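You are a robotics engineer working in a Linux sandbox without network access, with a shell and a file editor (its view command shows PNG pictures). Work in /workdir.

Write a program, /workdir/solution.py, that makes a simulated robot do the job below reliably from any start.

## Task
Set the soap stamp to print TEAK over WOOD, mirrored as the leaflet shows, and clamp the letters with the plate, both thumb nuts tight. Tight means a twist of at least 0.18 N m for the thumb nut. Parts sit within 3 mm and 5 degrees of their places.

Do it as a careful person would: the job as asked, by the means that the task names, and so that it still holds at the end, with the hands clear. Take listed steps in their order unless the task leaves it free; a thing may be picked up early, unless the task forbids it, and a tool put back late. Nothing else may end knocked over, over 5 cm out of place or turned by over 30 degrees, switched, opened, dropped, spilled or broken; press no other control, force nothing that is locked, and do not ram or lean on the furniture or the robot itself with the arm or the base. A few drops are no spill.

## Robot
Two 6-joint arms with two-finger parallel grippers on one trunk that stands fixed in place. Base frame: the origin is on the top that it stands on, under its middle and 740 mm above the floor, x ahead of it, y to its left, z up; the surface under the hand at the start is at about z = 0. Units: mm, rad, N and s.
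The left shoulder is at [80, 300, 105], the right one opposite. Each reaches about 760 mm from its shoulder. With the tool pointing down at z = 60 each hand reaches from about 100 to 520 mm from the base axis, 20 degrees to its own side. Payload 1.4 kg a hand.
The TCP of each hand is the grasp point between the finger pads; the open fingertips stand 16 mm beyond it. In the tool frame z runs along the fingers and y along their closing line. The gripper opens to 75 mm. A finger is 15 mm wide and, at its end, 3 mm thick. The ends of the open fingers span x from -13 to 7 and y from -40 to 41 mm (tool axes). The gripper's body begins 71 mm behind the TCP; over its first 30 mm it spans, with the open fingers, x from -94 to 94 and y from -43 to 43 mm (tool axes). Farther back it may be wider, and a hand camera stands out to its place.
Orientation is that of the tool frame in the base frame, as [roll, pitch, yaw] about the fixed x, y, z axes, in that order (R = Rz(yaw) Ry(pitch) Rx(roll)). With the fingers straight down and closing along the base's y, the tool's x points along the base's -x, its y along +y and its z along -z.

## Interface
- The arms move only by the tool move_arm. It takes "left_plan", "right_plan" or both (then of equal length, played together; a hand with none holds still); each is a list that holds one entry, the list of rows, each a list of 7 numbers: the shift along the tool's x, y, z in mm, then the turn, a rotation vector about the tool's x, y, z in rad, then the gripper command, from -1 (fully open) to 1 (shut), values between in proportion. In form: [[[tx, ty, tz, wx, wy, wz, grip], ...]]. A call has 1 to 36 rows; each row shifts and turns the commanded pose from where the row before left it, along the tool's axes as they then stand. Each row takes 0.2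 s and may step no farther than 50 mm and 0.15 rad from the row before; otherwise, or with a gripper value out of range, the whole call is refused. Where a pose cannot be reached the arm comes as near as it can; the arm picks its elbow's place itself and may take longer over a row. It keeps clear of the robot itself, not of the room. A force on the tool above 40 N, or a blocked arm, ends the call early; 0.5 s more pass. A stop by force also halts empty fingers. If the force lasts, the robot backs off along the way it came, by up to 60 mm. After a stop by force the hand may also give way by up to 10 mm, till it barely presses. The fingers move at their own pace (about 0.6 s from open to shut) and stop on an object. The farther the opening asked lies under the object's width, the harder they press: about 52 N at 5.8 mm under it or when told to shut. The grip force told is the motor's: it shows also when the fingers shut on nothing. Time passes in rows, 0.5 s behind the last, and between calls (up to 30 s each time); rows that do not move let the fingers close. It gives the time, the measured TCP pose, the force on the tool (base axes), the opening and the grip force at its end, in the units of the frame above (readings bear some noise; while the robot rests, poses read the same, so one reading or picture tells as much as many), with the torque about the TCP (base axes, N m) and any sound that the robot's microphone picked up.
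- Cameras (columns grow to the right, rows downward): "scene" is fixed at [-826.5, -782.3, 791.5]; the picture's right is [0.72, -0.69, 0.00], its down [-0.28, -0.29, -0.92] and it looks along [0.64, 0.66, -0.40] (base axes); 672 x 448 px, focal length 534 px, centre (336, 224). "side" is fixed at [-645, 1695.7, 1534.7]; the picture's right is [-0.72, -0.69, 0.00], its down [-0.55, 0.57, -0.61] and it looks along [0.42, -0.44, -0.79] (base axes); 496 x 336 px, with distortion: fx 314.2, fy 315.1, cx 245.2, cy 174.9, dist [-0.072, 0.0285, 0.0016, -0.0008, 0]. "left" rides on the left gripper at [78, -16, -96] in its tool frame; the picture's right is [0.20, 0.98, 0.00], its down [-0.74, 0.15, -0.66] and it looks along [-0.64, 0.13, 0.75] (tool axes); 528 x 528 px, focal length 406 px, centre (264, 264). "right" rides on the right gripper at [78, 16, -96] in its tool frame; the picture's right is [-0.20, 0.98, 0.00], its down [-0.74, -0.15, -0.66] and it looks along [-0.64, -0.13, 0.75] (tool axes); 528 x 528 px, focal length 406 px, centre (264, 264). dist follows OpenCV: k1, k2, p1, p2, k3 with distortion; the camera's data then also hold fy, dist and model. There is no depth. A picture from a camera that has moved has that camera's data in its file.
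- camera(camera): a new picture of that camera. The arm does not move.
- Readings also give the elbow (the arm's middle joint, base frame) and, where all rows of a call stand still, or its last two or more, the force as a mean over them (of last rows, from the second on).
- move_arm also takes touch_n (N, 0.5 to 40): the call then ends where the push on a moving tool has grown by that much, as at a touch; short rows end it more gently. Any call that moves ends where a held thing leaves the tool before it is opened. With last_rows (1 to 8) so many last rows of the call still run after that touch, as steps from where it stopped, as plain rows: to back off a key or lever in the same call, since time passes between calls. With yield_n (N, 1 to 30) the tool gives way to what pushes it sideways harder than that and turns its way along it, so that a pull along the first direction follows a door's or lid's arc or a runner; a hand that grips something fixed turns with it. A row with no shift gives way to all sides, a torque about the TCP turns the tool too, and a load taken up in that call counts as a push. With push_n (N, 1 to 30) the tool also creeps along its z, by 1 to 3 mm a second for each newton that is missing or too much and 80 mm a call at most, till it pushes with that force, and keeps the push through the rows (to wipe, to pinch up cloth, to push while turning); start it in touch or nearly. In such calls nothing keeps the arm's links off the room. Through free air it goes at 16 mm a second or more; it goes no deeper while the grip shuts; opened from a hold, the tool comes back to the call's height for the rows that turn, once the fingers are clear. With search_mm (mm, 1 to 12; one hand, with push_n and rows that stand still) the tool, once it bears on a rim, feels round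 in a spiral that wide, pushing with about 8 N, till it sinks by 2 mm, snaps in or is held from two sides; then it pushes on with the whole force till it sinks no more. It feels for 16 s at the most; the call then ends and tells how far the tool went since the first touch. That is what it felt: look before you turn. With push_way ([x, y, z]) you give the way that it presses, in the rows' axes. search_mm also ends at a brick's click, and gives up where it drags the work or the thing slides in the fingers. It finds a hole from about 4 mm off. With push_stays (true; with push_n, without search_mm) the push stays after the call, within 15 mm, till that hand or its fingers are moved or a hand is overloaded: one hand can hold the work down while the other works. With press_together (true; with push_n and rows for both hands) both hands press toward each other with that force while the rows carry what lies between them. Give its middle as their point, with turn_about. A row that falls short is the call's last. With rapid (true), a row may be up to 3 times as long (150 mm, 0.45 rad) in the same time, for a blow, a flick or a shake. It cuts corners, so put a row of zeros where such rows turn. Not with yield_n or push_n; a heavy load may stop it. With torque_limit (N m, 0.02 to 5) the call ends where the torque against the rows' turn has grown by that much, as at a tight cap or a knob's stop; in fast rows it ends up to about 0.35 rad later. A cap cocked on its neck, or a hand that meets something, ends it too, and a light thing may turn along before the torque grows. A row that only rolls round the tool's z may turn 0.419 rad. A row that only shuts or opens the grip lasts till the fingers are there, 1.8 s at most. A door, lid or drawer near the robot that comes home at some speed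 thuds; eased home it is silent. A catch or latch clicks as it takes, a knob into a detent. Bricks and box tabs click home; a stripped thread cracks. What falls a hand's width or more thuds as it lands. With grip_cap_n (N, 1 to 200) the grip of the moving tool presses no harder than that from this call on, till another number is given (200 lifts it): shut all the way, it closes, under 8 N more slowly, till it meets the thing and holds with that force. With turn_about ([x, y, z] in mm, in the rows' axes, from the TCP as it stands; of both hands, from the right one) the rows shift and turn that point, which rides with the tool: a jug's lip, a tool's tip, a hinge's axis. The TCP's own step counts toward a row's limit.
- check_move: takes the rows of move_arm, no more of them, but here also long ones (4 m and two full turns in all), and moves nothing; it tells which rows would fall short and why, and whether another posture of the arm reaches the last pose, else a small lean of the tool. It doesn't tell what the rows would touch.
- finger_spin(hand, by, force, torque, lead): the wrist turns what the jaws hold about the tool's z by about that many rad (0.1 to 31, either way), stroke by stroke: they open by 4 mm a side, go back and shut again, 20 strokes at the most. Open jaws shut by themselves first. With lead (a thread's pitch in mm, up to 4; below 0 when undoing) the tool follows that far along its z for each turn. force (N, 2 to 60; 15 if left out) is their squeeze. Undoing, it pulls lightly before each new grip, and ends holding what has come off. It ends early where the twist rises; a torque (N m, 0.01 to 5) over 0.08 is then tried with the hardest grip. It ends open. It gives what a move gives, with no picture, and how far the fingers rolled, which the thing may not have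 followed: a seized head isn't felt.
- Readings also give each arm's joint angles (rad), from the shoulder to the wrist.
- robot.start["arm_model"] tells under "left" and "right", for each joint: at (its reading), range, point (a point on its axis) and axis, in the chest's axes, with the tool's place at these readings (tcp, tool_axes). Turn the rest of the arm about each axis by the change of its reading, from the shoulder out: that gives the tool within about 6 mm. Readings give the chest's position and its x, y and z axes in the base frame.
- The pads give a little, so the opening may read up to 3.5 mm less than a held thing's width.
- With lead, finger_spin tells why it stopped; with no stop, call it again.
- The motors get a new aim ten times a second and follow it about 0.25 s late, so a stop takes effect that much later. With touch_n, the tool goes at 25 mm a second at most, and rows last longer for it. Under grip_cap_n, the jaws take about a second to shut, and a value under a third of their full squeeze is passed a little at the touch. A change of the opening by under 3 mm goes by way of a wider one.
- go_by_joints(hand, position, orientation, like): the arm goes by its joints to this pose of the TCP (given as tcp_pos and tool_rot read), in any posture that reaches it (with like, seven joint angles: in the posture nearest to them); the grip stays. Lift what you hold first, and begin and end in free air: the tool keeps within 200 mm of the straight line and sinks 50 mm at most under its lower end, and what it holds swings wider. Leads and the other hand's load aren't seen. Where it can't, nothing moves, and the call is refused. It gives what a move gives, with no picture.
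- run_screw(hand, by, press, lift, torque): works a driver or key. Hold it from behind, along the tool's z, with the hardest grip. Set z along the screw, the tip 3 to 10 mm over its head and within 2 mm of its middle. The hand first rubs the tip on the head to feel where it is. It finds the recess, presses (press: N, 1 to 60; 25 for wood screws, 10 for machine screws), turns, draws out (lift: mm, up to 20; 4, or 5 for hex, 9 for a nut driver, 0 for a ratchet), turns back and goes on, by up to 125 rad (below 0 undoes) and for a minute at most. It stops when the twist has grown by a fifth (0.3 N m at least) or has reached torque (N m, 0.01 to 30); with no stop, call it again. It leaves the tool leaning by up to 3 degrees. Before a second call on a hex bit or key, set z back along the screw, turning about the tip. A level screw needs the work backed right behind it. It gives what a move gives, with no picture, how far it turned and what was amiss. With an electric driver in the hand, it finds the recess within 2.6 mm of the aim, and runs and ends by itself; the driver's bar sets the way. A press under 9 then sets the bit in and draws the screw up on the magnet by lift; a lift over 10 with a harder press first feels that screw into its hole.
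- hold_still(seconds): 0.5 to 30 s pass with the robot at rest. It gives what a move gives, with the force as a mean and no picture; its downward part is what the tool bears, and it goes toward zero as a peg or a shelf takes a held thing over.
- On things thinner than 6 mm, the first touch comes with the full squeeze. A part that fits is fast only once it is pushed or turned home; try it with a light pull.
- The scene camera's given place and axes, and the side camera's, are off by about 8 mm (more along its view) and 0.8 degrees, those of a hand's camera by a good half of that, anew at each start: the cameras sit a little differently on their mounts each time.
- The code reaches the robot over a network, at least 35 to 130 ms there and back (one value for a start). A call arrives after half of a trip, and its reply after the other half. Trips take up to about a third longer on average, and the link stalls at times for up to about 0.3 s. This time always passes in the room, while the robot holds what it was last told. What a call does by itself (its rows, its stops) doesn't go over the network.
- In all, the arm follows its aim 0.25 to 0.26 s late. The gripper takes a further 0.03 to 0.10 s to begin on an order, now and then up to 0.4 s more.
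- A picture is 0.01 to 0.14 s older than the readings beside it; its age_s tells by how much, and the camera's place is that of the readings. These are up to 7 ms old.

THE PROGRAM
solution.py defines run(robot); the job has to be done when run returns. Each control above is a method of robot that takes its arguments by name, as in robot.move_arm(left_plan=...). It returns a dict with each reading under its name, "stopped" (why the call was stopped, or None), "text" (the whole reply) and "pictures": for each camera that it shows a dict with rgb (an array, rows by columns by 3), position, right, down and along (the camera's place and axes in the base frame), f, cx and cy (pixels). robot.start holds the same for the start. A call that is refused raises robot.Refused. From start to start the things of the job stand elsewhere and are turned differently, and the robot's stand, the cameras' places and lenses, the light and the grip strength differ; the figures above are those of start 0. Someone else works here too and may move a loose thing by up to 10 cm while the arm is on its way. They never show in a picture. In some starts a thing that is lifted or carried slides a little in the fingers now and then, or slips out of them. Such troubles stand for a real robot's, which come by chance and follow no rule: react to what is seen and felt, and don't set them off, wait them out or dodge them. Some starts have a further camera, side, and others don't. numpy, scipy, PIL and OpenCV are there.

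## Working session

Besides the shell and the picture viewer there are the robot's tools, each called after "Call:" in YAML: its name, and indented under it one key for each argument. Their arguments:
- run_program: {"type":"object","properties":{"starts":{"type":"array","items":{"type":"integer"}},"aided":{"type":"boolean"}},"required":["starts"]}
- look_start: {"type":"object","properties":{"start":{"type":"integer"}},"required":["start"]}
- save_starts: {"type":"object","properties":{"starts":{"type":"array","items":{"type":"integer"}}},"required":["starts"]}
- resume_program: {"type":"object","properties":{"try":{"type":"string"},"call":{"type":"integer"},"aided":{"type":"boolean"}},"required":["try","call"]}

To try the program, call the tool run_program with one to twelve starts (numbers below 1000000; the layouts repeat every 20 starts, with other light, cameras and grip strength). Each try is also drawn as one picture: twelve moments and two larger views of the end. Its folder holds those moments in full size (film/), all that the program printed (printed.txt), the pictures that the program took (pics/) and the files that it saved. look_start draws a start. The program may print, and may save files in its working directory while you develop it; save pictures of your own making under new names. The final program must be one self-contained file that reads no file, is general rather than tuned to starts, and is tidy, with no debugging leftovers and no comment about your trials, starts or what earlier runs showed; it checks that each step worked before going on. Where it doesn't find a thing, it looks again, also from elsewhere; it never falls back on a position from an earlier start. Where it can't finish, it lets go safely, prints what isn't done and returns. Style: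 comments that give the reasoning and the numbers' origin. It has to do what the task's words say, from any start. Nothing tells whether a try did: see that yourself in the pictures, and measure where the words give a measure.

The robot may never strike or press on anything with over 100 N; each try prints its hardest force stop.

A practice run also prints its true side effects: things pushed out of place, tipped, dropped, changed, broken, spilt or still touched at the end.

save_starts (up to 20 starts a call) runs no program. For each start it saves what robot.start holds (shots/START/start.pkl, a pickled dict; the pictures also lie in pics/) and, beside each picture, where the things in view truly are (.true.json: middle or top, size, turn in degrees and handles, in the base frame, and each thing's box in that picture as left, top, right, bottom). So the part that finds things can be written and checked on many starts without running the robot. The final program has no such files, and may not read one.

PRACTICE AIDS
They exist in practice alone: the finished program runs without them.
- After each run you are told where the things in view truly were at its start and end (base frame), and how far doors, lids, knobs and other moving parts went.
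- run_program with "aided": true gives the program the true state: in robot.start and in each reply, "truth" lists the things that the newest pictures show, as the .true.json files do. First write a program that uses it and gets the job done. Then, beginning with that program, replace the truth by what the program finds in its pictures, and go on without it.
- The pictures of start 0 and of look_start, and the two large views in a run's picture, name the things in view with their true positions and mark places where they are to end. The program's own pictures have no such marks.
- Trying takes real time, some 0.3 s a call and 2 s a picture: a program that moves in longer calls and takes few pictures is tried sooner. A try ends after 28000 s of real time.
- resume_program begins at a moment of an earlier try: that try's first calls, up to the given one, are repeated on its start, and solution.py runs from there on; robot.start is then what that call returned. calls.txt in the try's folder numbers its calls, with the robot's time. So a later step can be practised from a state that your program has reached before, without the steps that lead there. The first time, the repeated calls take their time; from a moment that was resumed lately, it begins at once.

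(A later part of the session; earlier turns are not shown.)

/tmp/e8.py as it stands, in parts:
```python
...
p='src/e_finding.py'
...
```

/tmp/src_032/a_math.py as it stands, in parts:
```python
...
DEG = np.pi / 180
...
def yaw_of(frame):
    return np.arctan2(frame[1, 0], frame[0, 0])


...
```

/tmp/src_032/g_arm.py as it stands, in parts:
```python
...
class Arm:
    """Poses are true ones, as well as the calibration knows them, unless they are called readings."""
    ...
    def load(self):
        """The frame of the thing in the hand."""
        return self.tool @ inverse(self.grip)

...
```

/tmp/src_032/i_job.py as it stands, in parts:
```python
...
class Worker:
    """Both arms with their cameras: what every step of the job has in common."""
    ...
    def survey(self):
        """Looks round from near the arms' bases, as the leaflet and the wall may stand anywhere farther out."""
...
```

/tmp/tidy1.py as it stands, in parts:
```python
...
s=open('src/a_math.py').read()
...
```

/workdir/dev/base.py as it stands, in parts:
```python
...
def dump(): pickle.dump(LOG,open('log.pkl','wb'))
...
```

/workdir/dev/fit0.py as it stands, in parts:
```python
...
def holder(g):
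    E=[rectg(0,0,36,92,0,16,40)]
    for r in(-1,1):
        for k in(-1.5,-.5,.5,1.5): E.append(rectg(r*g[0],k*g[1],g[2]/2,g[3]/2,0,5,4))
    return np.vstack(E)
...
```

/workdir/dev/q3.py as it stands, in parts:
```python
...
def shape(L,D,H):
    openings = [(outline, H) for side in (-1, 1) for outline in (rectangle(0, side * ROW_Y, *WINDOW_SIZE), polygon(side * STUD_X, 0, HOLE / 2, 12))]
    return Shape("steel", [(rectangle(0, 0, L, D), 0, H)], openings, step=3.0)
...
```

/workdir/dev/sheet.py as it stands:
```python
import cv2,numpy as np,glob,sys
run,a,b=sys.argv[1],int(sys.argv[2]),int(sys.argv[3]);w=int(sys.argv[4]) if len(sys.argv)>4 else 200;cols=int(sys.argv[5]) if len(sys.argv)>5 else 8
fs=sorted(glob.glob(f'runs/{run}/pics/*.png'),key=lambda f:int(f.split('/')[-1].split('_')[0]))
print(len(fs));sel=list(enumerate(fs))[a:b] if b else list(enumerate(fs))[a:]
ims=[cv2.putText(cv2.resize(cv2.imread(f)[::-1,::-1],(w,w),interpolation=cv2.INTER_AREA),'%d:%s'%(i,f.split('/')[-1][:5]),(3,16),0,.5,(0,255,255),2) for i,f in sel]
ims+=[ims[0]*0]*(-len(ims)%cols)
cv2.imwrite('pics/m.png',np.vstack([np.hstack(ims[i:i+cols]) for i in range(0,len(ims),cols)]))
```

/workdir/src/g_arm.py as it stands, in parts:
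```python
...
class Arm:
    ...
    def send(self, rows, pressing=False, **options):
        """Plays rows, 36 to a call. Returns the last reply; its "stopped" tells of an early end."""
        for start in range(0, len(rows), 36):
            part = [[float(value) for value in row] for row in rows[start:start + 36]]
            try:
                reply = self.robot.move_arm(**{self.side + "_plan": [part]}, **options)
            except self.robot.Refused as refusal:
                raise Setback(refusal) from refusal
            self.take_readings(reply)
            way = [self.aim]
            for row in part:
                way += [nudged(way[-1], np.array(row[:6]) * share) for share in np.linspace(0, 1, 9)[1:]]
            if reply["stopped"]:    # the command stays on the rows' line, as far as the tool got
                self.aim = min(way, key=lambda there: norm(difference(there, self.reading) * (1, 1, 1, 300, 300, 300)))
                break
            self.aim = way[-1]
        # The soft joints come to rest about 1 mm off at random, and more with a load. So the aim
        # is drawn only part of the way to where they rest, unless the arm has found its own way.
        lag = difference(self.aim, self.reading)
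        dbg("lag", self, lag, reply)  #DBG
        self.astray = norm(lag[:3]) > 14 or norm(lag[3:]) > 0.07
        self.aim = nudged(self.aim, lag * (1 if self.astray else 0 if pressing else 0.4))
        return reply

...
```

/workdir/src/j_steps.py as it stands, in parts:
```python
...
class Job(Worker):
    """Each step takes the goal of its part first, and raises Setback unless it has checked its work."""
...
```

Call:
run_program:
  starts: [415,423,428,434,440,442,449,456,459,461,475,483]

```text
start 415: the program ran to its end; ended at 1108 s after 476 calls; force stops 0; side effects: none; picture: runs/034_start415/film.png
truly, at the start (base frame, mm): letter t block middle [491.0, -86.0, 26.0], turned -127.0 degrees; letter e block middle [359.0, 282.0, 26.0], turned -137.0 degrees; letter a block middle [289.0, -221.0, 26.0], turned 119.0 degrees; letter k block middle [529.0, 307.0, 17.0], turned -24.0 degrees; letter w block middle [459.0, 65.0, 26.0], turned 103.0 degrees; letter o block middle [502.0, -325.0, 26.0], turned -110.0 degrees; letter o block middle [274.0, 171.0, 26.0], turned -118.0 degrees; letter d block middle [378.0, -350.0, 26.0], turned 62.0 degrees; keeper plate middle [282.0, -30.0, 22.0], turned -90.0 degrees; thumb nut middle [491.0, 218.0, 17.0], turned 6.0 degrees; thumb nut middle [209.0, -18.0, 12.0], turned 24.0 degrees; letter i block middle [387.0, 245.0, 26.0], turned 90.0 degrees; letter n block middle [452.0, -305.0, 26.0], turned -90.0 degrees; letter l block middle [452.0, 190.0, 26.0], turned -90.0 degrees; type holder middle [397.0, -30.0, 24.0], turned -90.0 degrees; stamp board middle [367.0, -30.0, 10.0], turned -90.0 degrees
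truly, at the end (base frame, mm): letter t block middle [414.0, -57.0, 34.0], turned -90.0 degrees; letter e block middle [414.0, -39.0, 34.0], turned -91.0 degrees; letter a block middle [414.0, -21.0, 34.0], turned -91.0 degrees; letter k block middle [414.0, -3.0, 34.0], turned -91.0 degrees; letter w block middle [380.0, -56.0, 34.0], turned -91.0 degrees; letter o block middle [380.0, -20.0, 34.0], turned -91.0 degrees; letter o block middle [380.0, -39.0, 34.0], turned 89.0 degrees; letter d block middle [381.0, -3.0, 34.0], turned -91.0 degrees; keeper plate middle [397.0, -29.0, 27.0], turned -91.0 degrees; thumb nut middle [398.0, 44.0, 38.0], turned 148.0 degrees; thumb nut middle [396.0, -104.0, 38.0], turned 26.0 degrees; letter i block middle [387.0, 245.0, 26.0], turned 90.0 degrees; letter n block middle [452.0, -305.0, 26.0], turned -90.0 degrees; letter l block middle [452.0, 190.0, 26.0], turned -90.0 degrees; stamp board middle [367.0, -30.0, 10.0], turned -90.0 degrees; slat middle [147.0, -815.0, 9.0], turned -92.0 degrees

start 423: the program ran to its end; ended at 1590 s after 809 calls; force stops 0; side effects: none; picture: runs/034_start423/film.png
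truly, at the start (base frame, mm): letter t block middle [347.0, -255.0, 26.0], turned 160.0 degrees; letter e block middle [205.0, 91.0, 17.0], turned -33.0 degrees; letter a block middle [502.0, 5.0, 26.0], turned -171.0 degrees; letter k block middle [343.0, 227.0, 26.0], turned -103.0 degrees; letter w block middle [462.0, 327.0, 26.0], turned -147.0 degrees; letter o block middle [230.0, -214.0, 26.0], turned -59.0 degrees; letter o block middle [181.0, 47.0, 9.0], turned -100.0 degrees; letter d block middle [291.0, -313.0, 26.0], turned -126.0 degrees; keeper plate middle [282.0, -30.0, 22.0], turned -90.0 degrees; thumb nut middle [205.0, -155.0, 10.0], turned 39.0 degrees; thumb nut middle [149.0, -99.0, 8.0], turned -89.0 degrees; letter n block middle [452.0, -305.0, 26.0], turned -90.0 degrees; letter i block middle [387.0, 245.0, 26.0], turned 90.0 degrees; letter l block middle [452.0, 190.0, 26.0], turned -90.0 degrees; type holder middle [397.0, -30.0, 24.0], turned -90.0 degrees; stamp board middle [367.0, -30.0, 10.0], turned -90.0 degrees
truly, at the end (base frame, mm): letter t block middle [414.0, -57.0, 34.0], turned -91.0 degrees; letter e block middle [414.0, -40.0, 34.0], turned -91.0 degrees; letter a block middle [414.0, -21.0, 34.0], turned -92.0 degrees; letter k block middle [415.0, -4.0, 34.0], turned -91.0 degrees; letter w block middle [380.0, -57.0, 34.0], turned -91.0 degrees; letter o block middle [380.0, -39.0, 34.0], turned -91.0 degrees; letter o block middle [380.0, -21.0, 34.0], turned 89.0 degrees; letter d block middle [381.0, -3.0, 34.0], turned -91.0 degrees; keeper plate middle [397.0, -30.0, 27.0], turned -91.0 degrees; thumb nut middle [398.0, 44.0, 38.0], turned 0.0 degrees; thumb nut middle [396.0, -104.0, 38.0], turned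 -122.0 degrees; letter i block middle [387.0, 245.0, 26.0], turned 90.0 degrees; letter n block middle [452.0, -305.0, 26.0], turned -90.0 degrees; letter l block middle [452.0, 190.0, 26.0], turned -90.0 degrees; stamp board middle [367.0, -30.0, 10.0], turned -90.0 degrees

start 428: the program ran to its end; ended at 1183 s after 515 calls; force stops 0; side effects: none; picture: runs/034_start428/film.png
truly, at the start (base frame, mm): letter t block middle [171.0, -108.0, 17.0], turned 163.0 degrees; letter e block middle [485.0, 149.0, 26.0], turned -131.0 degrees; letter a block middle [338.0, -277.0, 26.0], turned 50.0 degrees; letter k block middle [459.0, -34.0, 26.0], turned -125.0 degrees; letter w block middle [654.0, 206.0, 17.0], turned 108.0 degrees; letter o block middle [338.0, -345.0, 26.0], turned 124.0 degrees; letter o block middle [265.0, 100.0, 26.0], turned 167.0 degrees; letter d block middle [356.0, -195.0, 26.0], turned 81.0 degrees; keeper plate middle [282.0, -30.0, 22.0], turned -90.0 degrees; thumb nut middle [435.0, 284.0, 17.0], turned 142.0 degrees; thumb nut middle [206.0, -169.0, 11.0], turned 112.0 degrees; letter n block middle [452.0, -305.0, 26.0], turned -90.0 degrees; letter i block middle [387.0, 245.0, 26.0], turned 90.0 degrees; letter l block middle [452.0, 190.0, 26.0], turned -90.0 degrees; type holder middle [397.0, -30.0, 24.0], turned -90.0 degrees; stamp board middle [367.0, -30.0, 10.0], turned -90.0 degrees
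truly, at the end (base frame, mm): letter t block middle [414.0, -57.0, 34.0], turned -91.0 degrees; letter e block middle [414.0, -39.0, 34.0], turned -90.0 degrees; letter a block middle [414.0, -21.0, 34.0], turned -91.0 degrees; letter k block middle [414.0, -3.0, 34.0], turned -91.0 degrees; letter w block middle [379.0, -56.0, 34.0], turned -91.0 degrees; letter o block middle [380.0, -39.0, 34.0], turned -91.0 degrees; letter o block middle [380.0, -21.0, 34.0], turned -92.0 degrees; letter d block middle [380.0, -2.0, 34.0], turned -92.0 degrees; keeper plate middle [396.0, -29.0, 27.0], turned -91.0 degrees; thumb nut middle [398.0, 44.0, 38.0], turned 58.0 degrees; thumb nut middle [396.0, -104.0, 38.0], turned -93.0 degrees; letter i block middle [387.0, 245.0, 26.0], turned 90.0 degrees; letter n block middle [452.0, -305.0, 26.0], turned -90.0 degrees; letter l block middle [452.0, 190.0, 26.0], turned -90.0 degrees; slat middle [147.0, -815.0, 9.0], turned -92.0 degrees; stamp board middle [367.0, -30.0, 10.0], turned -90.0 degrees

start 434: the program ran to its end; ended at 1354 s after 587 calls; force stops 0; side effects: none; picture: runs/034_start434/film.png
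truly, at the start (base frame, mm): letter t block middle [139.0, -132.0, 17.0], turned 24.0 degrees; letter e block middle [442.0, -218.0, 26.0], turned 33.0 degrees; letter a block middle [482.0, -238.0, 26.0], turned -142.0 degrees; letter k block middle [471.0, 197.0, 26.0], turned -155.0 degrees; letter w block middle [362.0, 228.0, 26.0], turned 101.0 degrees; letter o block middle [180.0, -161.0, 9.0], turned 63.0 degrees; letter o block middle [516.0, 175.0, 26.0], turned 12.0 degrees; keeper plate middle [282.0, -80.0, 22.0], turned -90.0 degrees; thumb nut middle [335.0, 137.0, 17.0], turned 171.0 degrees; thumb nut middle [480.0, -397.0, 17.0], turned -26.0 degrees; letter n block middle [452.0, -355.0, 26.0], turned -90.0 degrees; letter i block middle [387.0, 195.0, 26.0], turned 90.0 degrees; letter l block middle [452.0, 140.0, 26.0], turned -90.0 degrees; type holder middle [397.0, -80.0, 24.0], turned -90.0 degrees; stamp board middle [367.0, -80.0, 10.0], turned -90.0 degrees; leaflet middle [632.0, -80.0, 133.0], turned -90.0 degrees
truly, at the end (base frame, mm): letter t block middle [414.0, -107.0, 34.0], turned -90.0 degrees; letter a block middle [414.0, -71.0, 34.0], turned -91.0 degrees; letter k block middle [414.0, -53.0, 34.0], turned -90.0 degrees; letter w block middle [380.0, -106.0, 34.0], turned -90.0 degrees; letter o block middle [380.0, -71.0, 34.0], turned -90.0 degrees; letter o block middle [380.0, -89.0, 34.0], turned -90.0 degrees; letter d block middle [380.0, -53.0, 34.0], turned -89.0 degrees; keeper plate middle [398.0, -81.0, 27.0], turned -90.0 degrees; thumb nut middle [397.0, -6.0, 38.0], turned -50.0 degrees; thumb nut middle [397.0, -154.0, 38.0], turned 149.0 degrees; letter n block middle [452.0, -355.0, 26.0],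 turned -90.0 degrees; letter i block middle [387.0, 195.0, 26.0], turned 90.0 degrees; letter l block middle [452.0, 140.0, 26.0], turned -90.0 degrees; stamp board middle [367.0, -80.0, 10.0], turned -90.0 degrees; type holder middle [397.0, -80.0, 24.0], turned -90.0 degrees; short divider middle [212.0, -380.0, -270.0], turned -90.0 degrees

start 440: the program ran to its end; ended at 1121 s after 498 calls; force stops 0; side effects: none; picture: runs/034_start440/film.png
truly, at the start (base frame, mm): letter t block middle [346.0, -278.0, 26.0], turned 33.0 degrees; letter e block middle [165.0, 0.0, 9.0], turned -94.0 degrees; letter a block middle [421.0, -383.0, 26.0], turned -78.0 degrees; letter k block middle [336.0, -57.0, 26.0], turned -48.0 degrees; letter w block middle [264.0, 120.0, 26.0], turned 81.0 degrees; letter o block middle [235.0, -161.0, 26.0], turned 84.0 degrees; letter o block middle [452.0, 311.0, 26.0], turned 144.0 degrees; letter d block middle [307.0, -222.0, 26.0], turned 122.0 degrees; keeper plate middle [282.0, -30.0, 22.0], turned -90.0 degrees; thumb nut middle [345.0, 149.0, 17.0], turned -12.0 degrees; thumb nut middle [291.0, -264.0, 17.0], turned -5.0 degrees; letter n block middle [452.0, -305.0, 26.0], turned -90.0 degrees; letter i block middle [387.0, 245.0, 26.0], turned 90.0 degrees; letter l block middle [452.0, 190.0, 26.0], turned -90.0 degrees; type holder middle [397.0, -30.0, 24.0], turned -90.0 degrees; stamp board middle [367.0, -30.0, 10.0], turned -90.0 degrees
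truly, at the end (base frame, mm): letter t block middle [413.0, -57.0, 34.0], turned -91.0 degrees; letter e block middle [414.0, -39.0, 34.0], turned -92.0 degrees; letter a block middle [414.0, -21.0, 34.0], turned -91.0 degrees; letter k block middle [414.0, -3.0, 34.0], turned -91.0 degrees; letter w block middle [380.0, -57.0, 34.0], turned -92.0 degrees; letter o block middle [380.0, -39.0, 34.0], turned 89.0 degrees; letter o block middle [380.0, -21.0, 34.0], turned 89.0 degrees; letter d block middle [380.0, -3.0, 34.0], turned -91.0 degrees; keeper plate middle [397.0, -30.0, 27.0], turned -91.0 degrees; thumb nut middle [398.0, 44.0, 38.0], turned -104.0 degrees; thumb nut middle [396.0, -104.0, 38.0], turned 88.0 degrees; letter i block middle [387.0, 245.0, 26.0], turned 90.0 degrees; letter n block middle [452.0, -305.0, 26.0], turned -90.0 degrees; letter l block middle [452.0, 190.0, 26.0], turned -90.0 degrees; slat middle [147.0, -815.0, 9.0], turned -92.0 degrees; stamp board middle [367.0, -30.0, 10.0], turned -90.0 degrees

start 442: the program ran to its end; ended at 1516 s after 683 calls; force stops 0; side effects: none; picture: runs/034_start442/film.png
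truly, at the start (base frame, mm): letter t block middle [461.0, -146.0, 26.0], turned 44.0 degrees; letter e block middle [558.0, 252.0, 8.0], turned -179.0 degrees; letter a block middle [410.0, -375.0, 26.0], turned -125.0 degrees; letter k block middle [498.0, 174.0, 26.0], turned 134.0 degrees; letter w block middle [494.0, 114.0, 26.0], turned 174.0 degrees; letter o block middle [280.0, -339.0, 26.0], turned 86.0 degrees; letter o block middle [202.0, -52.0, 17.0], turned -130.0 degrees; letter d block middle [185.0, -133.0, 17.0], turned 130.0 degrees; keeper plate middle [282.0, -80.0, 22.0], turned -90.0 degrees; thumb nut middle [457.0, 292.0, 17.0], turned 3.0 degrees; thumb nut middle [322.0, -388.0, 17.0], turned 45.0 degrees; letter n block middle [452.0, -355.0, 26.0], turned -90.0 degrees; letter i block middle [387.0, 195.0, 26.0], turned 90.0 degrees; letter l block middle [452.0, 140.0, 26.0], turned -90.0 degrees; type holder middle [397.0, -80.0, 24.0], turned -90.0 degrees; stamp board middle [367.0, -80.0, 10.0], turned -90.0 degrees
truly, at the end (base frame, mm): letter t block middle [413.0, -107.0, 34.0], turned -90.0 degrees; letter a block middle [413.0, -72.0, 34.0], turned -90.0 degrees; letter w block middle [379.0, -107.0, 34.0], turned -90.0 degrees; letter o block middle [379.0, -72.0, 34.0], turned 90.0 degrees; letter o block middle [379.0, -90.0, 34.0], turned -90.0 degrees; letter d block middle [379.0, -53.0, 34.0], turned -90.0 degrees; keeper plate middle [396.0, -80.0, 27.0], turned -90.0 degrees; thumb nut middle [396.0, -154.0, 38.0], turned 176.0 degrees; thumb nut middle [397.0, -6.0, 38.0], turned -62.0 degrees; letter n block middle [452.0, -355.0, 26.0], turned -90.0 degrees; letter i block middle [387.0, 195.0, 26.0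], turned 90.0 degrees; letter l block middle [452.0, 140.0, 26.0], turned -90.0 degrees; stamp board middle [367.0, -80.0, 10.0], turned -90.0 degrees; type holder middle [396.0, -80.0, 24.0], turned -90.0 degrees; short divider middle [212.0, -380.0, -270.0], turned -90.0 degrees; short divider middle [257.0, -380.0, -270.0], turned -90.0 degrees

start 449: the program ran to its end; ended at 1063 s after 543 calls; force stops 0; side effects: none; picture: runs/034_start449/film.png
truly, at the start (base frame, mm): letter t block middle [170.0, -246.0, 26.0], turned 60.0 degrees; letter e block middle [101.0, -53.0, 17.0], turned 120.0 degrees; letter a block middle [173.0, -121.0, 26.0], turned 17.0 degrees; letter k block middle [174.0, 148.0, 26.0], turned 103.0 degrees; letter w block middle [298.0, 203.0, 26.0], turned -178.0 degrees; letter o block middle [244.0, -248.0, 26.0], turned -110.0 degrees; letter o block middle [532.0, 221.0, 17.0], turned 154.0 degrees; letter d block middle [418.0, -45.0, 26.0], turned 57.0 degrees; keeper plate middle [232.0, -30.0, 22.0], turned -90.0 degrees; thumb nut middle [407.0, 112.0, 17.0], turned -115.0 degrees; thumb nut middle [256.0, -329.0, 17.0], turned 63.0 degrees; letter n block middle [402.0, -305.0, 26.0], turned -90.0 degrees; letter i block middle [337.0, 245.0, 26.0], turned 90.0 degrees; letter l block middle [402.0, 190.0, 26.0], turned -90.0 degrees; type holder middle [347.0, -30.0, 24.0], turned -90.0 degrees; stamp board middle [317.0, -30.0, 10.0], turned -90.0 degrees
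truly, at the end (base frame, mm): letter t block middle [364.0, -58.0, 34.0], turned -89.0 degrees; letter e block middle [364.0, -40.0, 34.0], turned -90.0 degrees; letter a block middle [364.0, -22.0, 34.0], turned -89.0 degrees; letter k block middle [364.0, -4.0, 34.0], turned -90.0 degrees; letter w block middle [330.0, -58.0, 34.0], turned -89.0 degrees; letter o block middle [330.0, -40.0, 34.0], turned -90.0 degrees; letter o block middle [330.0, -22.0, 34.0], turned 90.0 degrees; letter d block middle [330.0, -4.0, 34.0], turned -90.0 degrees; keeper plate middle [349.0, -37.0, 53.0], turned -90.0 degrees; thumb nut middle [407.0, 112.0, 17.0], turned -115.0 degrees; thumb nut middle [256.0, -329.0, 17.0], turned 63.0 degrees; letter i block middle [337.0, 245.0, 26.0], turned 90.0 degrees; letter l block middle [402.0, 190.0, 26.0], turned -90.0 degrees; stamp board middle [317.0, -30.0, 10.0], turned -90.0 degrees; type holder middle [347.0, -31.0, 24.0], turned -90.0 degrees
Not done: plate, thumb nut, thumb nut. The first of these failed, as there is no free spot to set a part down.

start 456: the program ran to its end; ended at 1514 s after 708 calls; force stops 0; side effects: none; picture: runs/034_start456/film.png
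truly, at the start (base frame, mm): letter t block middle [373.0, -291.0, 26.0], turned 61.0 degrees; letter e block middle [386.0, 150.0, 26.0], turned -131.0 degrees; letter a block middle [493.0, -167.0, 26.0], turned 92.0 degrees; letter k block middle [479.0, -20.0, 26.0], turned -58.0 degrees; letter w block middle [192.0, 62.0, 8.0], turned -24.0 degrees; letter o block middle [314.0, -217.0, 26.0], turned -112.0 degrees; letter o block middle [382.0, 237.0, 26.0], turned -128.0 degrees; letter d block middle [492.0, -380.0, 26.0], turned 158.0 degrees; keeper plate middle [282.0, -80.0, 22.0], turned -90.0 degrees; thumb nut middle [333.0, 178.0, 17.0], turned 177.0 degrees; thumb nut middle [239.0, -266.0, 17.0], turned 46.0 degrees; letter n block middle [452.0, -355.0, 26.0], turned -90.0 degrees; letter i block middle [387.0, 195.0, 26.0], turned 90.0 degrees; letter l block middle [452.0, 140.0, 26.0], turned -90.0 degrees; type holder middle [397.0, -80.0, 24.0], turned -90.0 degrees; stamp board middle [367.0, -80.0, 10.0], turned -90.0 degrees
truly, at the end (base frame, mm): letter t block middle [414.0, -106.0, 34.0], turned -90.0 degrees; letter e block middle [414.0, -88.0, 34.0], turned -90.0 degrees; letter a block middle [414.0, -71.0, 34.0], turned -91.0 degrees; letter k block middle [414.0, -53.0, 34.0], turned -91.0 degrees; letter w block middle [380.0, -106.0, 34.0], turned -90.0 degrees; letter o block middle [380.0, -89.0, 34.0], turned -90.0 degrees; letter o block middle [380.0, -70.0, 34.0], turned 90.0 degrees; letter d block middle [380.0, -52.0, 34.0], turned -90.0 degrees; keeper plate middle [397.0, -79.0, 27.0], turned -90.0 degrees; thumb nut middle [398.0, -5.0, 38.0], turned 151.0 degrees; thumb nut middle [397.0, -153.0, 38.0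], turned 179.0 degrees; letter n block middle [452.0, -355.0, 26.0], turned -90.0 degrees; letter i block middle [387.0, 195.0, 26.0], turned 90.0 degrees; stamp board middle [367.0, -80.0, 10.0], turned -90.0 degrees; letter l block middle [452.0, 140.0, 26.0], turned -90.0 degrees; type holder middle [397.0, -79.0, 24.0], turned -90.0 degrees

start 459: the program ran to its end; ended at 1196 s after 510 calls; force stops 0; side effects: none; picture: runs/034_start459/film.png
truly, at the start (base frame, mm): letter t block middle [285.0, -196.0, 26.0], turned 153.0 degrees; letter e block middle [410.0, 382.0, 26.0], turned 151.0 degrees; letter a block middle [171.0, 36.0, 17.0], turned -26.0 degrees; letter k block middle [382.0, 171.0, 26.0], turned -168.0 degrees; letter w block middle [549.0, 269.0, 9.0], turned 58.0 degrees; letter o block middle [408.0, -106.0, 26.0], turned 59.0 degrees; letter o block middle [422.0, 180.0, 26.0], turned 75.0 degrees; letter d block middle [232.0, -156.0, 26.0], turned -87.0 degrees; keeper plate middle [282.0, 20.0, 22.0], turned -90.0 degrees; thumb nut middle [493.0, 208.0, 17.0], turned -67.0 degrees; thumb nut middle [452.0, -147.0, 17.0], turned -34.0 degrees; letter i block middle [387.0, 295.0, 26.0], turned 90.0 degrees; letter n block middle [452.0, -255.0, 26.0], turned -90.0 degrees; letter l block middle [452.0, 240.0, 26.0], turned -90.0 degrees; type holder middle [397.0, 20.0, 24.0], turned -90.0 degrees; stamp board middle [367.0, 20.0, 10.0], turned -90.0 degrees
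truly, at the end (base frame, mm): letter t block middle [414.0, -6.0, 34.0], turned -91.0 degrees; letter e block middle [414.0, 11.0, 34.0], turned -90.0 degrees; letter a block middle [415.0, 29.0, 34.0], turned -91.0 degrees; letter k block middle [414.0, 47.0, 34.0], turned -91.0 degrees; letter w block middle [380.0, -6.0, 34.0], turned -91.0 degrees; letter o block middle [380.0, 29.0, 34.0], turned 89.0 degrees; letter o block middle [380.0, 11.0, 34.0], turned -91.0 degrees; letter d block middle [380.0, 47.0, 34.0], turned -91.0 degrees; keeper plate middle [396.0, 20.0, 27.0], turned -91.0 degrees; thumb nut middle [398.0, 94.0, 38.0], turned -93.0 degrees; thumb nut middle [396.0, -54.0, 38.0], turned -32.0 degrees; letter i block middle [387.0, 295.0, 26.0], turned 90.0 degrees; letter l block middle [452.0, 240.0, 26.0], turned -90.0 degrees; slat middle [147.0, -765.0, 9.0], turned -92.0 degrees

start 461: the program ran to its end; ended at 1306 s after 602 calls; force stops 0; side effects: none; picture: runs/034_start461/film.png
truly, at the start (base frame, mm): letter t block middle [356.0, -193.0, 26.0], turned 103.0 degrees; letter e block middle [295.0, 322.0, 26.0], turned -4.0 degrees; letter a block middle [263.0, -164.0, 26.0], turned -3.0 degrees; letter k block middle [465.0, 237.0, 26.0], turned 164.0 degrees; letter w block middle [258.0, 265.0, 26.0], turned -19.0 degrees; letter o block middle [611.0, -193.0, 17.0], turned 101.0 degrees; letter o block middle [247.0, 190.0, 26.0], turned -82.0 degrees; letter d block middle [511.0, -143.0, 26.0], turned 102.0 degrees; keeper plate middle [282.0, 70.0, 22.0], turned -90.0 degrees; thumb nut middle [344.0, 302.0, 17.0], turned -29.0 degrees; thumb nut middle [426.0, -294.0, 17.0],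 turned 138.0 degrees; letter i block middle [387.0, 345.0, 26.0], turned 90.0 degrees; letter l block middle [452.0, 290.0, 26.0], turned -90.0 degrees; letter n block middle [452.0, -205.0, 26.0], turned -90.0 degrees; type holder middle [397.0, 70.0, 24.0], turned -90.0 degrees; stamp board middle [367.0, 70.0, 10.0], turned -90.0 degrees
truly, at the end (base frame, mm): letter t block middle [414.0, 43.0, 34.0], turned -91.0 degrees; letter e block middle [414.0, 61.0, 34.0], turned -91.0 degrees; letter a block middle [414.0, 79.0, 34.0], turned -90.0 degrees; letter k block middle [415.0, 97.0, 34.0], turned -91.0 degrees; letter w block middle [380.0, 44.0, 34.0], turned -91.0 degrees; letter o block middle [380.0, 80.0, 34.0], turned 89.0 degrees; letter o block middle [380.0, 62.0, 34.0], turned -91.0 degrees; letter d block middle [381.0, 98.0, 34.0], turned -91.0 degrees; keeper plate middle [397.0, 70.0, 27.0], turned -91.0 degrees; thumb nut middle [398.0, 145.0, 38.0], turned 178.0 degrees; thumb nut middle [396.0, -3.0, 38.0], turned 116.0 degrees; letter i block middle [387.0, 345.0, 26.0], turned 90.0 degrees; letter l block middle [452.0, 290.0, 26.0], turned -90.0 degrees; slat middle [147.0, -715.0, 9.0], turned -92.0 degrees; letter n block middle [452.0, -205.0, 26.0], turned -90.0 degrees; stamp board middle [367.0, 70.0, 10.0], turned -90.0 degrees

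start 475: the program ran to its end; ended at 1039 s after 464 calls; force stops 0; side effects: none; picture: runs/034_start475/film.png
truly, at the start (base frame, mm): letter t block middle [491.0, -86.0, 26.0], turned -127.0 degrees; letter e block middle [359.0, 282.0, 26.0], turned -137.0 degrees; letter a block middle [289.0, -221.0, 26.0], turned 119.0 degrees; letter k block middle [529.0, 307.0, 17.0], turned -24.0 degrees; letter w block middle [459.0, 65.0, 26.0], turned 103.0 degrees; letter o block middle [502.0, -325.0, 26.0], turned -110.0 degrees; letter o block middle [274.0, 171.0, 26.0], turned -118.0 degrees; letter d block middle [378.0, -350.0, 26.0], turned 62.0 degrees; keeper plate middle [282.0, -30.0, 22.0], turned -90.0 degrees; thumb nut middle [491.0, 218.0, 17.0], turned 6.0 degrees; thumb nut middle [209.0, -18.0, 12.0], turned 24.0 degrees; letter i block middle [387.0, 245.0, 26.0], turned 90.0 degrees; letter n block middle [452.0, -305.0, 26.0], turned -90.0 degrees; letter l block middle [452.0, 190.0, 26.0], turned -90.0 degrees; type holder middle [397.0, -30.0, 24.0], turned -90.0 degrees; stamp board middle [367.0, -30.0, 10.0], turned -90.0 degrees
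truly, at the end (base frame, mm): letter t block middle [413.0, -57.0, 34.0], turned -90.0 degrees; letter a block middle [414.0, -21.0, 34.0], turned -90.0 degrees; letter w block middle [380.0, -56.0, 34.0], turned -91.0 degrees; letter o block middle [380.0, -21.0, 34.0], turned -91.0 degrees; letter o block middle [380.0, -39.0, 34.0], turned 89.0 degrees; letter d block middle [380.0, -2.0, 34.0], turned -91.0 degrees; keeper plate middle [397.0, -29.0, 27.0], turned -91.0 degrees; thumb nut middle [398.0, 44.0, 38.0], turned -157.0 degrees; thumb nut middle [396.0, -104.0, 38.0], turned -152.0 degrees; letter i block middle [387.0, 245.0, 26.0], turned 90.0 degrees; letter n block middle [452.0, -305.0, 26.0], turned -90.0 degrees; letter l block middle [452.0, 190.0, 26.0], turned -90.0 degrees; stamp board middle [367.0, -30.0, 10.0], turned -90.0 degrees; slat middle [147.0, -815.0, 9.0], turned -92.0 degrees; type holder middle [397.0, -30.0, 24.0], turned -91.0 degrees

start 483: the program ran to its end; ended at 1441 s after 716 calls; force stops 0; side effects: none; picture: runs/034_start483/film.png
truly, at the start (base frame, mm): letter t block middle [347.0, -255.0, 26.0], turned 160.0 degrees; letter e block middle [205.0, 91.0, 17.0], turned -33.0 degrees; letter a block middle [502.0, 5.0, 26.0], turned -171.0 degrees; letter k block middle [343.0, 227.0, 26.0], turned -103.0 degrees; letter w block middle [462.0, 327.0, 26.0], turned -147.0 degrees; letter o block middle [230.0, -214.0, 26.0], turned -59.0 degrees; letter o block middle [181.0, 47.0, 9.0], turned -100.0 degrees; letter d block middle [291.0, -313.0, 26.0], turned -126.0 degrees; keeper plate middle [282.0, -30.0, 22.0], turned -90.0 degrees; thumb nut middle [205.0, -155.0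, 10.0], turned 39.0 degrees; thumb nut middle [149.0, -99.0, 8.0], turned -89.0 degrees; letter n block middle [452.0, -305.0, 26.0], turned -90.0 degrees; letter i block middle [387.0, 245.0, 26.0], turned 90.0 degrees; letter l block middle [452.0, 190.0, 26.0], turned -90.0 degrees; type holder middle [397.0, -30.0, 24.0], turned -90.0 degrees; stamp board middle [367.0, -30.0, 10.0], turned -90.0 degrees
truly, at the end (base frame, mm): letter t block middle [414.0, -58.0, 34.0], turned -91.0 degrees; letter e block middle [414.0, -40.0, 34.0], turned -91.0 degrees; letter a block middle [415.0, -22.0, 34.0], turned -91.0 degrees; letter k block middle [415.0, -4.0, 34.0], turned -91.0 degrees; letter w block middle [380.0, -58.0, 34.0], turned -91.0 degrees; letter o block middle [380.0, -39.0, 34.0], turned -90.0 degrees; letter o block middle [381.0, -21.0, 34.0], turned 89.0 degrees; letter d block middle [381.0, -3.0, 34.0], turned -92.0 degrees; keeper plate middle [397.0, -30.0, 27.0], turned -91.0 degrees; thumb nut middle [398.0, 44.0, 38.0], turned 1.0 degrees; thumb nut middle [396.0, -104.0, 38.0], turned -4.0 degrees; letter i block middle [387.0, 245.0, 26.0], turned 90.0 degrees; letter n block middle [452.0, -305.0, 26.0], turned -90.0 degrees; letter l block middle [452.0, 190.0, 26.0], turned -90.0 degrees; short divider middle [212.0, -330.0, -270.0], turned -90.0 degrees; short divider middle [257.0, -330.0, -270.0], turned -90.0 degrees
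```

```bash
cd /workdir; python3 dev/sheet.py 034_start449 -36 0 190 8; tail -n 230 runs/034_start449/calls.txt | tr '\n' ';' | sed 's/move_arm/m/g; s/camera/C/g; s/ s / /g'
```

```text
127
314 691.0 C;315 694.9 m;316 695.0 C;317 699.3 m;318 702.9 m;319 704.1 m;320 704.2 C;321 708.0 m;322 708.1 C;323 713.0 m;324 713.0 C;325 715.2 m;326 715.3 C;327 717.2 m;328 718.2 m;329 719.4 m;330 719.5 C;331 724.5 m;332 724.6 C;333 726.9 m;334 727.9 m;335 729.4 m;336 730.8 m;337 735.2 m;338 742.4 m;339 742.5 C;340 744.7 m;341 744.7 C;342 746.7 m;343 747.7 m;344 748.9 m;345 749.0 C;346 754.1 m;347 754.2 C;348 755.5 m;349 756.7 m;350 757.9 m;351 759.1 m;352 761.1 m;353 762.7 m;354 765.1 m;355 771.1 m;356 774.3 m;357 775.2 m;358 776.2 m;359 777.6 m;360 779.2 m;361 779.3 C;362 783.4 m;363 783.4 C;364 786.2 m;365 786.3 C;366 788.4 m;367 789.4 m;368 790.6 m;369 790.7 C;370 798.9 m;371 801.3 m;372 801.4 C;373 804.1 m;374 805.1 m;375 806.1 m;376 807.5 m;377 812.1 m;378 812.2 C;379 815.3 m;380 815.4 C;381 817.5 m;382 818.6 m;383 819.8 m;384 819.9 C;385 824.4 m;386 824.5 C;387 825.8 m;388 827.0 m;389 828.2 m;390 830.2 m;391 831.8 m;392 834.4 m;393 840.4 m;394 843.6 m;395 844.6 m;396 845.9 m;397 847.3 m;398 849.0 m;399 849.0 C;400 851.5 m;401 852.7 m;402 852.8 C;403 856.9 m;404 857.1 C;405 859.9 m;406 860.0 C;407 863.9 m;408 864.0 C;409 866.8 m;410 867.5 m;411 867.6 C;412 870.3 m;413 870.4 C;414 872.4 m;415 872.5 C;416 874.2 m;417 875.7 m;418 876.9 m;419 877.0 C;420 880.1 m;421 880.2 C;422 881.7 m;423 882.9 m;424 884.1 m;425 885.1 m;426 886.7 m;427 887.9 m;428 889.5 m;429 890.7 m;430 892.3 m;431 893.5 m;432 895.1 m;433 896.3 m;434 897.9 m;435 899.1 m;436 900.7 m;437 901.9 m;438 903.5 m;439 904.7 m;440 906.3 m;441 907.5 m;442 909.1 m;443 910.3 m;444 911.9 m;445 913.1 m;446 914.7 m;447 915.9 m;448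 917.6 m;449 918.8 m;450 920.4 m;451 921.6 m;452 923.4 m;453 924.6 m;454 926.2 m;455 927.4 m;456 929.0 m;457 930.2 m;458 931.8 m;459 933.0 m;460 934.6 m;461 935.8 m;462 937.4 m;463 938.6 m;464 940.2 m;465 941.4 m;466 943.2 m;467 944.4 m;468 946.2 m;469 947.4 m;470 949.2 m;471 950.4 m;472 952.0 m;473 953.2 m;474 954.8 m;475 956.0 m;476 957.8 m;477 959.0 m;478 961.0 m;479 962.1 m;480 963.8 m;481 965.0 m;482 966.8 m;483 968.0 m;484 969.6 m;485 970.8 m;486 972.4 m;487 973.6 m;488 975.2 m;489 976.4 m;490 978.2 m;491 979.4 m;492 981.2 m;493 982.4 m;494 984.2 m;495 985.5 m;496 987.3 m;497 988.5 m;498 989.5 m;499 991.3 m;500 992.5 m;501 994.4 m;502 995.6 m;503 996.6 m;504 998.4 m;505 999.6 m;506 1001.4 m;507 1002.6 m;508 1004.4 m;509 1005.6 m;510 1007.5 m;511 1008.6 m;512 1010.4 m;513 1011.6 m;514 1013.5 m;515 1014.7 m;516 1016.5 m;517 1017.7 m;518 1019.5 m;519 1020.7 m;520 1022.5 m;521 1023.6 m;522 1025.5 m;523 1026.7 m;524 1028.7 m;525 1029.9 m;526 1031.9 m;527 1033.1 m;528 1035.1 m;529 1036.3 m;530 1038.3 m;531 1039.5 m;532 1041.5 m;533 1042.7 m;534 1044.7 m;535 1045.9 m;536 1047.9 m;537 1049.1 m;538 1051.1 m;539 1052.7 m;540 1054.8 m;541 1056.1 m;542 1057.5 m;543 1062.8 m;
```

View /workdir/pics/m.png

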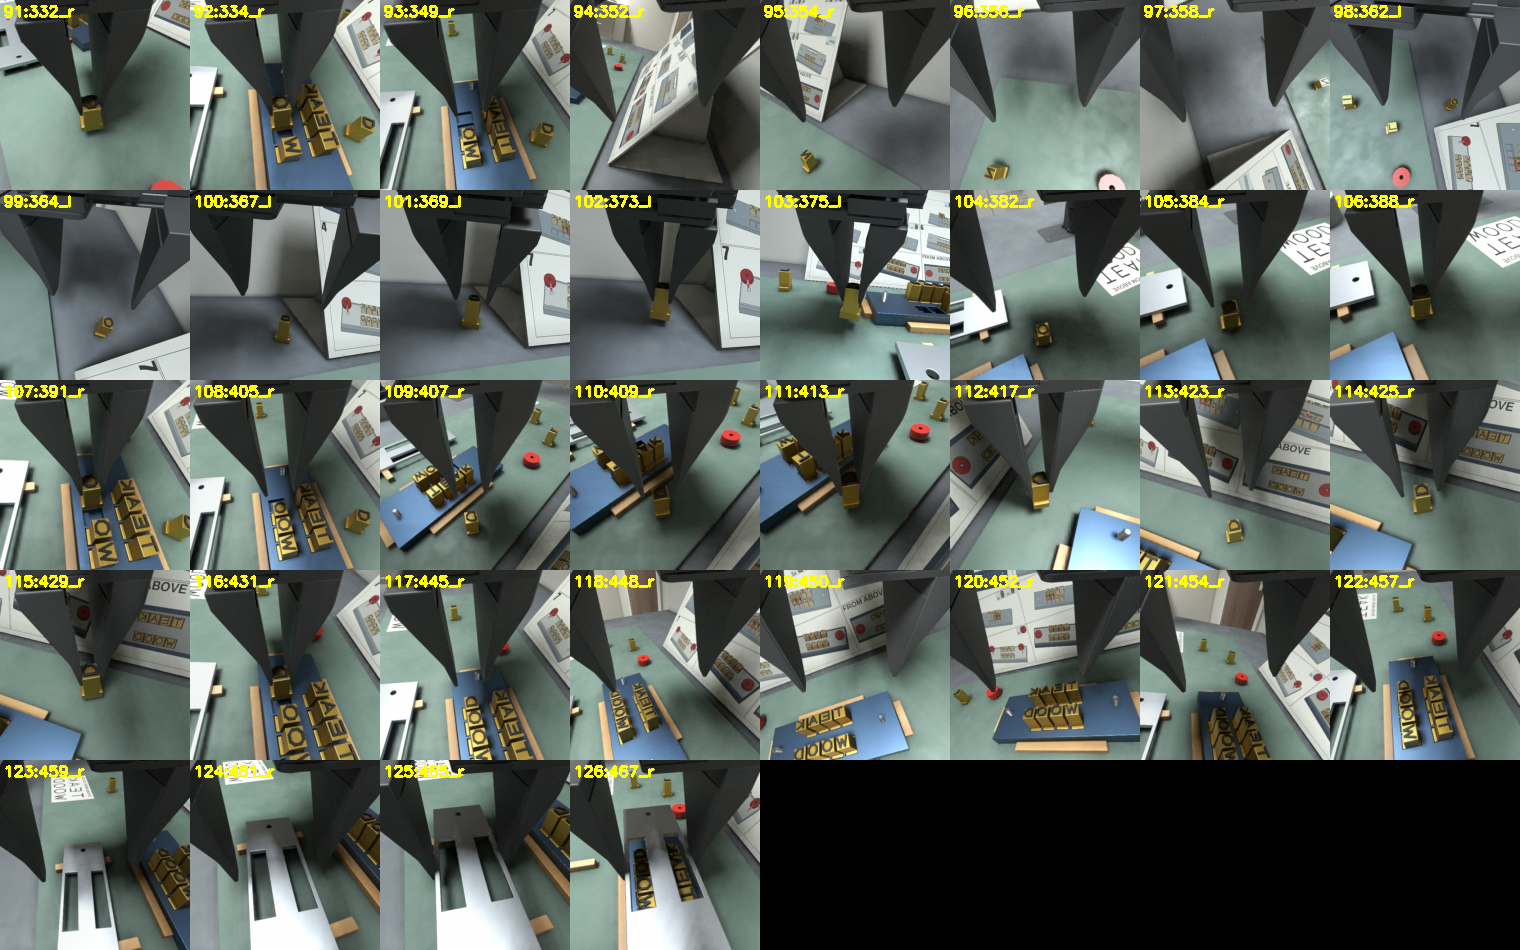

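```bash
cd /workdir; cat > /tmp/r449.py <<'EOF'
def dbg(*a):pass
exec(open('/workdir/dev/lib.py').read())
run='034_start449'
P=sorted([p for p in glob.glob(f"/workdir/runs/{run}/pics/*.png") if not p.split('/')[-1].startswith('000')],key=lambda p:int(p.split('/')[-1].split('_')[0]))
def pic(i):
    c=json.load(open(P[i][:-3]+'json'));c['rgb']=np.array(Image.open(P[i]).convert('RGB'));return c,'right' if 'right' in P[i].split('/')[-1] else 'left'
class R(FakeRobot):
    i=0
    def camera(s,camera):
        c,side=pic(s.i);assert side==camera,(s.i,side);s.i+=1;return {'pictures':{side:c}}
r=R();j=Job(r)
Arm.travel=lambda *a,**k:None
Worker.face=lambda self,point,earlier,slants,arms=None,**k:(earlier.append(np.eye(4)),arms[0])[1]
j.survey();print(r.i,len(P),j.bench.holder[:3,3],yaw_of(j.bench.holder)/DEG)
for a in j.arms: print(a.side,a.errors.round(3))
pickle.dump((j.bench.holder,[(a.errors,a.hand,a.white) for a in j.arms],[(t.shape.colour,t.frame,t.letter) for t in j.bench.things]),open('/tmp/c449.pkl','wb'))
print([p.split('/')[-1] for p in P[-6:]])
EOF
time python3 /tmp/r449.py
```

```text
25 123 [334.17 -32.94  24.2 ] -90.99330100340511
right [-0.02  0.01  0.    0.08 -0.02 -0.01  2.15  0.31 -1.49 -0.   -0.   -0.    2.89 -2.69 -3.93 -0.01 -0.01 -0.  ]
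left [ 0.02  0.01  0.01  0.01  0.03  0.03  2.08 -1.11 -2.01  0.    0.    0.   -2.89  2.69  0.85  0.   -0.    0.  ]
['454_right.png', '457_right.png', '459_right.png', '461_right.png', '465_right.png', '467_right.png']
real	0m30.987s
user	0m29.576s
sys	0m0.242s
```

```bash
cd /workdir; python3 dev/sheet.py 034_start449 -5 0 528 3; grep -n "def feel_down" -A48 src/j_steps.py | grep DBG; cat dev/hook.py | head -120
```

```text
127
360-            dbg("note", "   feel", at * (1, 1, 1 / DEG), height, "f", holder[:3, :3].T @ arm.force)  #DBG
# ---- development hook (never in the final program) ----
import pickle,time,sys,traceback,os
np.set_printoptions(precision=2,suppress=True,linewidth=200)
_L=dict(calls=0,pics=0,t=0,truth={},n=0,t0=time.time());_out=None;MAXPICS=480
def P(*a):
    print('[c%d p%d t%.0f]'%(_L['calls'],_L['pics'],_L['t']),*[round(x,2) if isinstance(x,float) else x for x in a],file=_out,flush=True)
class Spy:
    def __init__(s,r): s.r=r;s.start=r.start;s.Refused=r.Refused;s.see(r.start)
    def see(s,o):
        _L['t']=o.get('time',_L['t'])
        _L['now']=o.get('truth') or []
        if o.get('truth'):
            names={t['name'] for t in o['truth']}
            for t in o['truth']:
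                k=[k for k,v in _L['truth'].items() if v['name']==t['name'] and (t['name'] not in('thumb nut','letter o block') or norm(np.subtract(v['centre'],t['centre']))<20)]
                _L['truth'][k[0] if k else len(_L['truth'])]=t
    def __getattr__(s,n):
        def f(**k):
            if _L['pics']>MAXPICS: raise SystemExit('budget')
            o=getattr(s.r,n)(**k);_L['calls']+=1;_L['pics']+=len(o.get('pictures') or {});s.see(o)
            extra=[l for l in o['text'].split('\n') if not l.startswith(('time:','left_','right_','chest')) and l.strip() and 'joints allow' not in l]
            extra=[l for l in extra if 'changed by as much' not in l];st=o.get('stopped');st=None if st and 'changed by as much' in st else st
            if n!='camera' and (st or extra): P(n,'stop:',st,'|',' / '.join(extra)[:420])
            return o
        return f
def _gauge():
    h=[t for t in _L['truth'].values() if t['name']=='type holder']
    if not h or 'bench' not in _L: return np.eye(4)
    return lying_flat(*h[0]['centre'][:2],HOLDER_TOP,h[0]['yaw']*DEG)@inverse(_L['bench'].holder)
def _near(thing):
    key='block' if thing.shape is BLOCK else 'nut' if thing.shape is NUT else 'plate'
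    c=[t for t in _L['truth'].values() if key in t['name']]
    if not c: return ''
    m=apply(_gauge(),thing.middle)
    t=min(c,key=lambda t:norm(m-t['centre']));return f"| true {t['name'][6:9]} d={np.round(m-t['centre'],1)} yaw {t['yaw']} tilt {t['tilt']}"
_SH={'brass':BLOCK,'red':NUT,'steel':PLATE}
def _save(j,tag):
    def th(t): return {**t.__dict__,'shape':t.shape.colour}
    S=dict(arms=[{**{k:v for k,v in a.__dict__.items() if k not in('robot','bench')},'open_shot':a.open_shot.__dict__,'held':a.held and th(a.held)} for a in j.arms],
           bench={**j.bench.__dict__,'things':[th(t) for t in j.bench.things]},truth=_L['truth'])
    pickle.dump(S,open(f'state_{tag}.pkl','wb'));P('STATE',tag,'at call',_L['calls'])
def _load(robot,path):
    S=pickle.load(open(path,'rb'));j=Job(robot)
    def th(d):
        t=Thing(_SH[d['shape']],d['frame']);t.__dict__.update({**d,'shape':t.shape});return t
    j.bench.__dict__.update({**S['bench'],'things':[th(d) for d in S['bench']['things']]});j.bench.set_holder(j.bench.holder)
    for a,d in zip(j.arms,S['arms']):
        s=Shot.__new__(Shot);s.__dict__.update(d['open_shot']);a.__dict__.update({**d,'open_shot':s,'held':d['held'] and th(d['held'])})
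    _L['bench']=j.bench;_L['truth']=S['truth'];return j
def _th(t): return f"{t.shape.colour} {t.letter} {t.lead:.2f} w{t.worth*1e3:.1f} {t.middle.round()} yaw {yaw_of(t.frame)/DEG:.0f} tilt {np.arccos(np.clip(t.frame[2,2],-1,1))/DEG:.0f} {_near(t)}"
def _draw(tag,shot,shape,frame,text):
    k=2;im=cv2.resize(np.clip(shot.rgb[:,:,::-1],0,255).astype('u1'),None,fx=k,fy=k,interpolation=cv2.INTER_CUBIC)
    m=match_edges(shot,shape,frame,shot.blank()==0,2,True)
    if m is not None:
        u=shot.project(frame,m[0]);res=((m[1]-u)*m[2]).sum(1)
        for p,e in zip(u,res): cv2.circle(im,tuple(np.round(((p+.5)*k-.5)*16).astype(int)),18,(0,255,0) if abs(e)<.9 else (0,0,255),-1,cv2.LINE_AA,4)
    im=im[::-1,::-1].copy();cv2.putText(im,f"p{_L['pics']} {tag} {text}",(4,30),0,1,(0,255,255),2)
    _L['n']+=1;cv2.imwrite(f"o{_L['pics']:03d}_{tag}.jpg",im,[cv2.IMWRITE_JPEG_QUALITY,80])
def dbg(what,*a):
    if what=='note': P(*a)
    elif what=='fit':
        tag,shot,shape,fit=a[:4];d=difference(a[4],fit.frame) if len(a)>4 else np.zeros(6)
        P('  fit',tag,'%.2f'%fit.share,fit.matched,d[:3],d[3:]/DEG);_draw(tag,shot,shape,fit.frame,'%.2f'%fit.share)
    elif what=='calib':
        j,m=a
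        if len(j.holder_views)%10==0: P('calib rms %.2f'%np.sqrt((m**2).mean()),j.bench.holder[:2,3],yaw_of(j.bench.holder)/DEG,*[np.r_[x.errors[:6]/DEG,x.errors[12:15],x.errors[15:]/DEG].round(1) for x in j.arms]);_L['bench']=j.bench
    elif what=='state': _save(*a)
    elif what=='survey':
        for t in a[0].bench.things: P(' ',_th(t))
    elif what=='plan':
        t,p=a;P('PLAN',_th(t))
        if p: T=t.frame@p[1]@p.approach.skew;P('    ',p[0].side,'direct' if p.direct else 'relay',p.approach.opening,p.approach.room,(turn_vector(p.approach.skew)/DEG).round(),'grip',p[1][:3,3].round(1),'z',p[1][:3,2].round(2),'joints',(p[0].joints_for(T)/DEG).round(),'cpu %.0f'%time.process_time())
    elif what=='take': P('  take',a[0].letter,'%.2f w%.1f'%(a[0].lead,a[0].worth*1e3),a[1][:3],a[1][3:]/DEG,_near(a[0]))
    elif what=='lag':
        arm,lag,r=a;_LAG.append((_L['calls'],arm.side,arm.aim.copy(),lag,bool(r['stopped']),arm.held is not None,arm.force.copy()))
        if norm(lag[:3])>6: P('  LAG',arm.side,arm.aim[:3,:3]@lag[:3],lag[3:]/DEG,arm.force)
    elif what=='grip': P('  grip w',a[0].width,'miss',a[1][:3],a[1][3:]/DEG,'f',a[0].force)
    elif what=='stuck':
        arm,holder=a;shot=arm.shoot();_draw('stuck',shot,HOLDER,shot.seen_from_here(holder),'')
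    elif what=='down': P('  down at',a[1][:3,3].round(),'dz',a[0].tool[2,3]-a[1][2,3],'f',a[0].force)
_run=run;_LAG=[];_META=[]
_shoot=Arm.shoot
def _sh(s):
    o=_shoot(s);_META.append(dict(call=_L['calls'],pic=_L['pics'],side=s.side,opening=o.opening,camera=o.camera,hand=s.hand,white=s.white,holder=s.bench.holder,grip=s.grip if s.held else None,held=s.held and s.held.shape.colour,
        things=[(t.shape.colour,t.frame,t.letter,t.in_place) for t in s.bench.things],truth=list(_L['truth'].values()),now=_L['now']));return o
Arm.shoot=_sh
def run(robot):
    global _out
    _out=open('log.txt','w')
    try: _run(Spy(robot))
    except BaseException: P(traceback.format_exc());print(traceback.format_exc().strip().split(chr(10))[-1][:150])
    pickle.dump((_LAG,_META),open('meta.pkl','wb'))
    P('END real %.0f cpu %.0f'%(time.time()-_L['t0'],time.process_time()))
```

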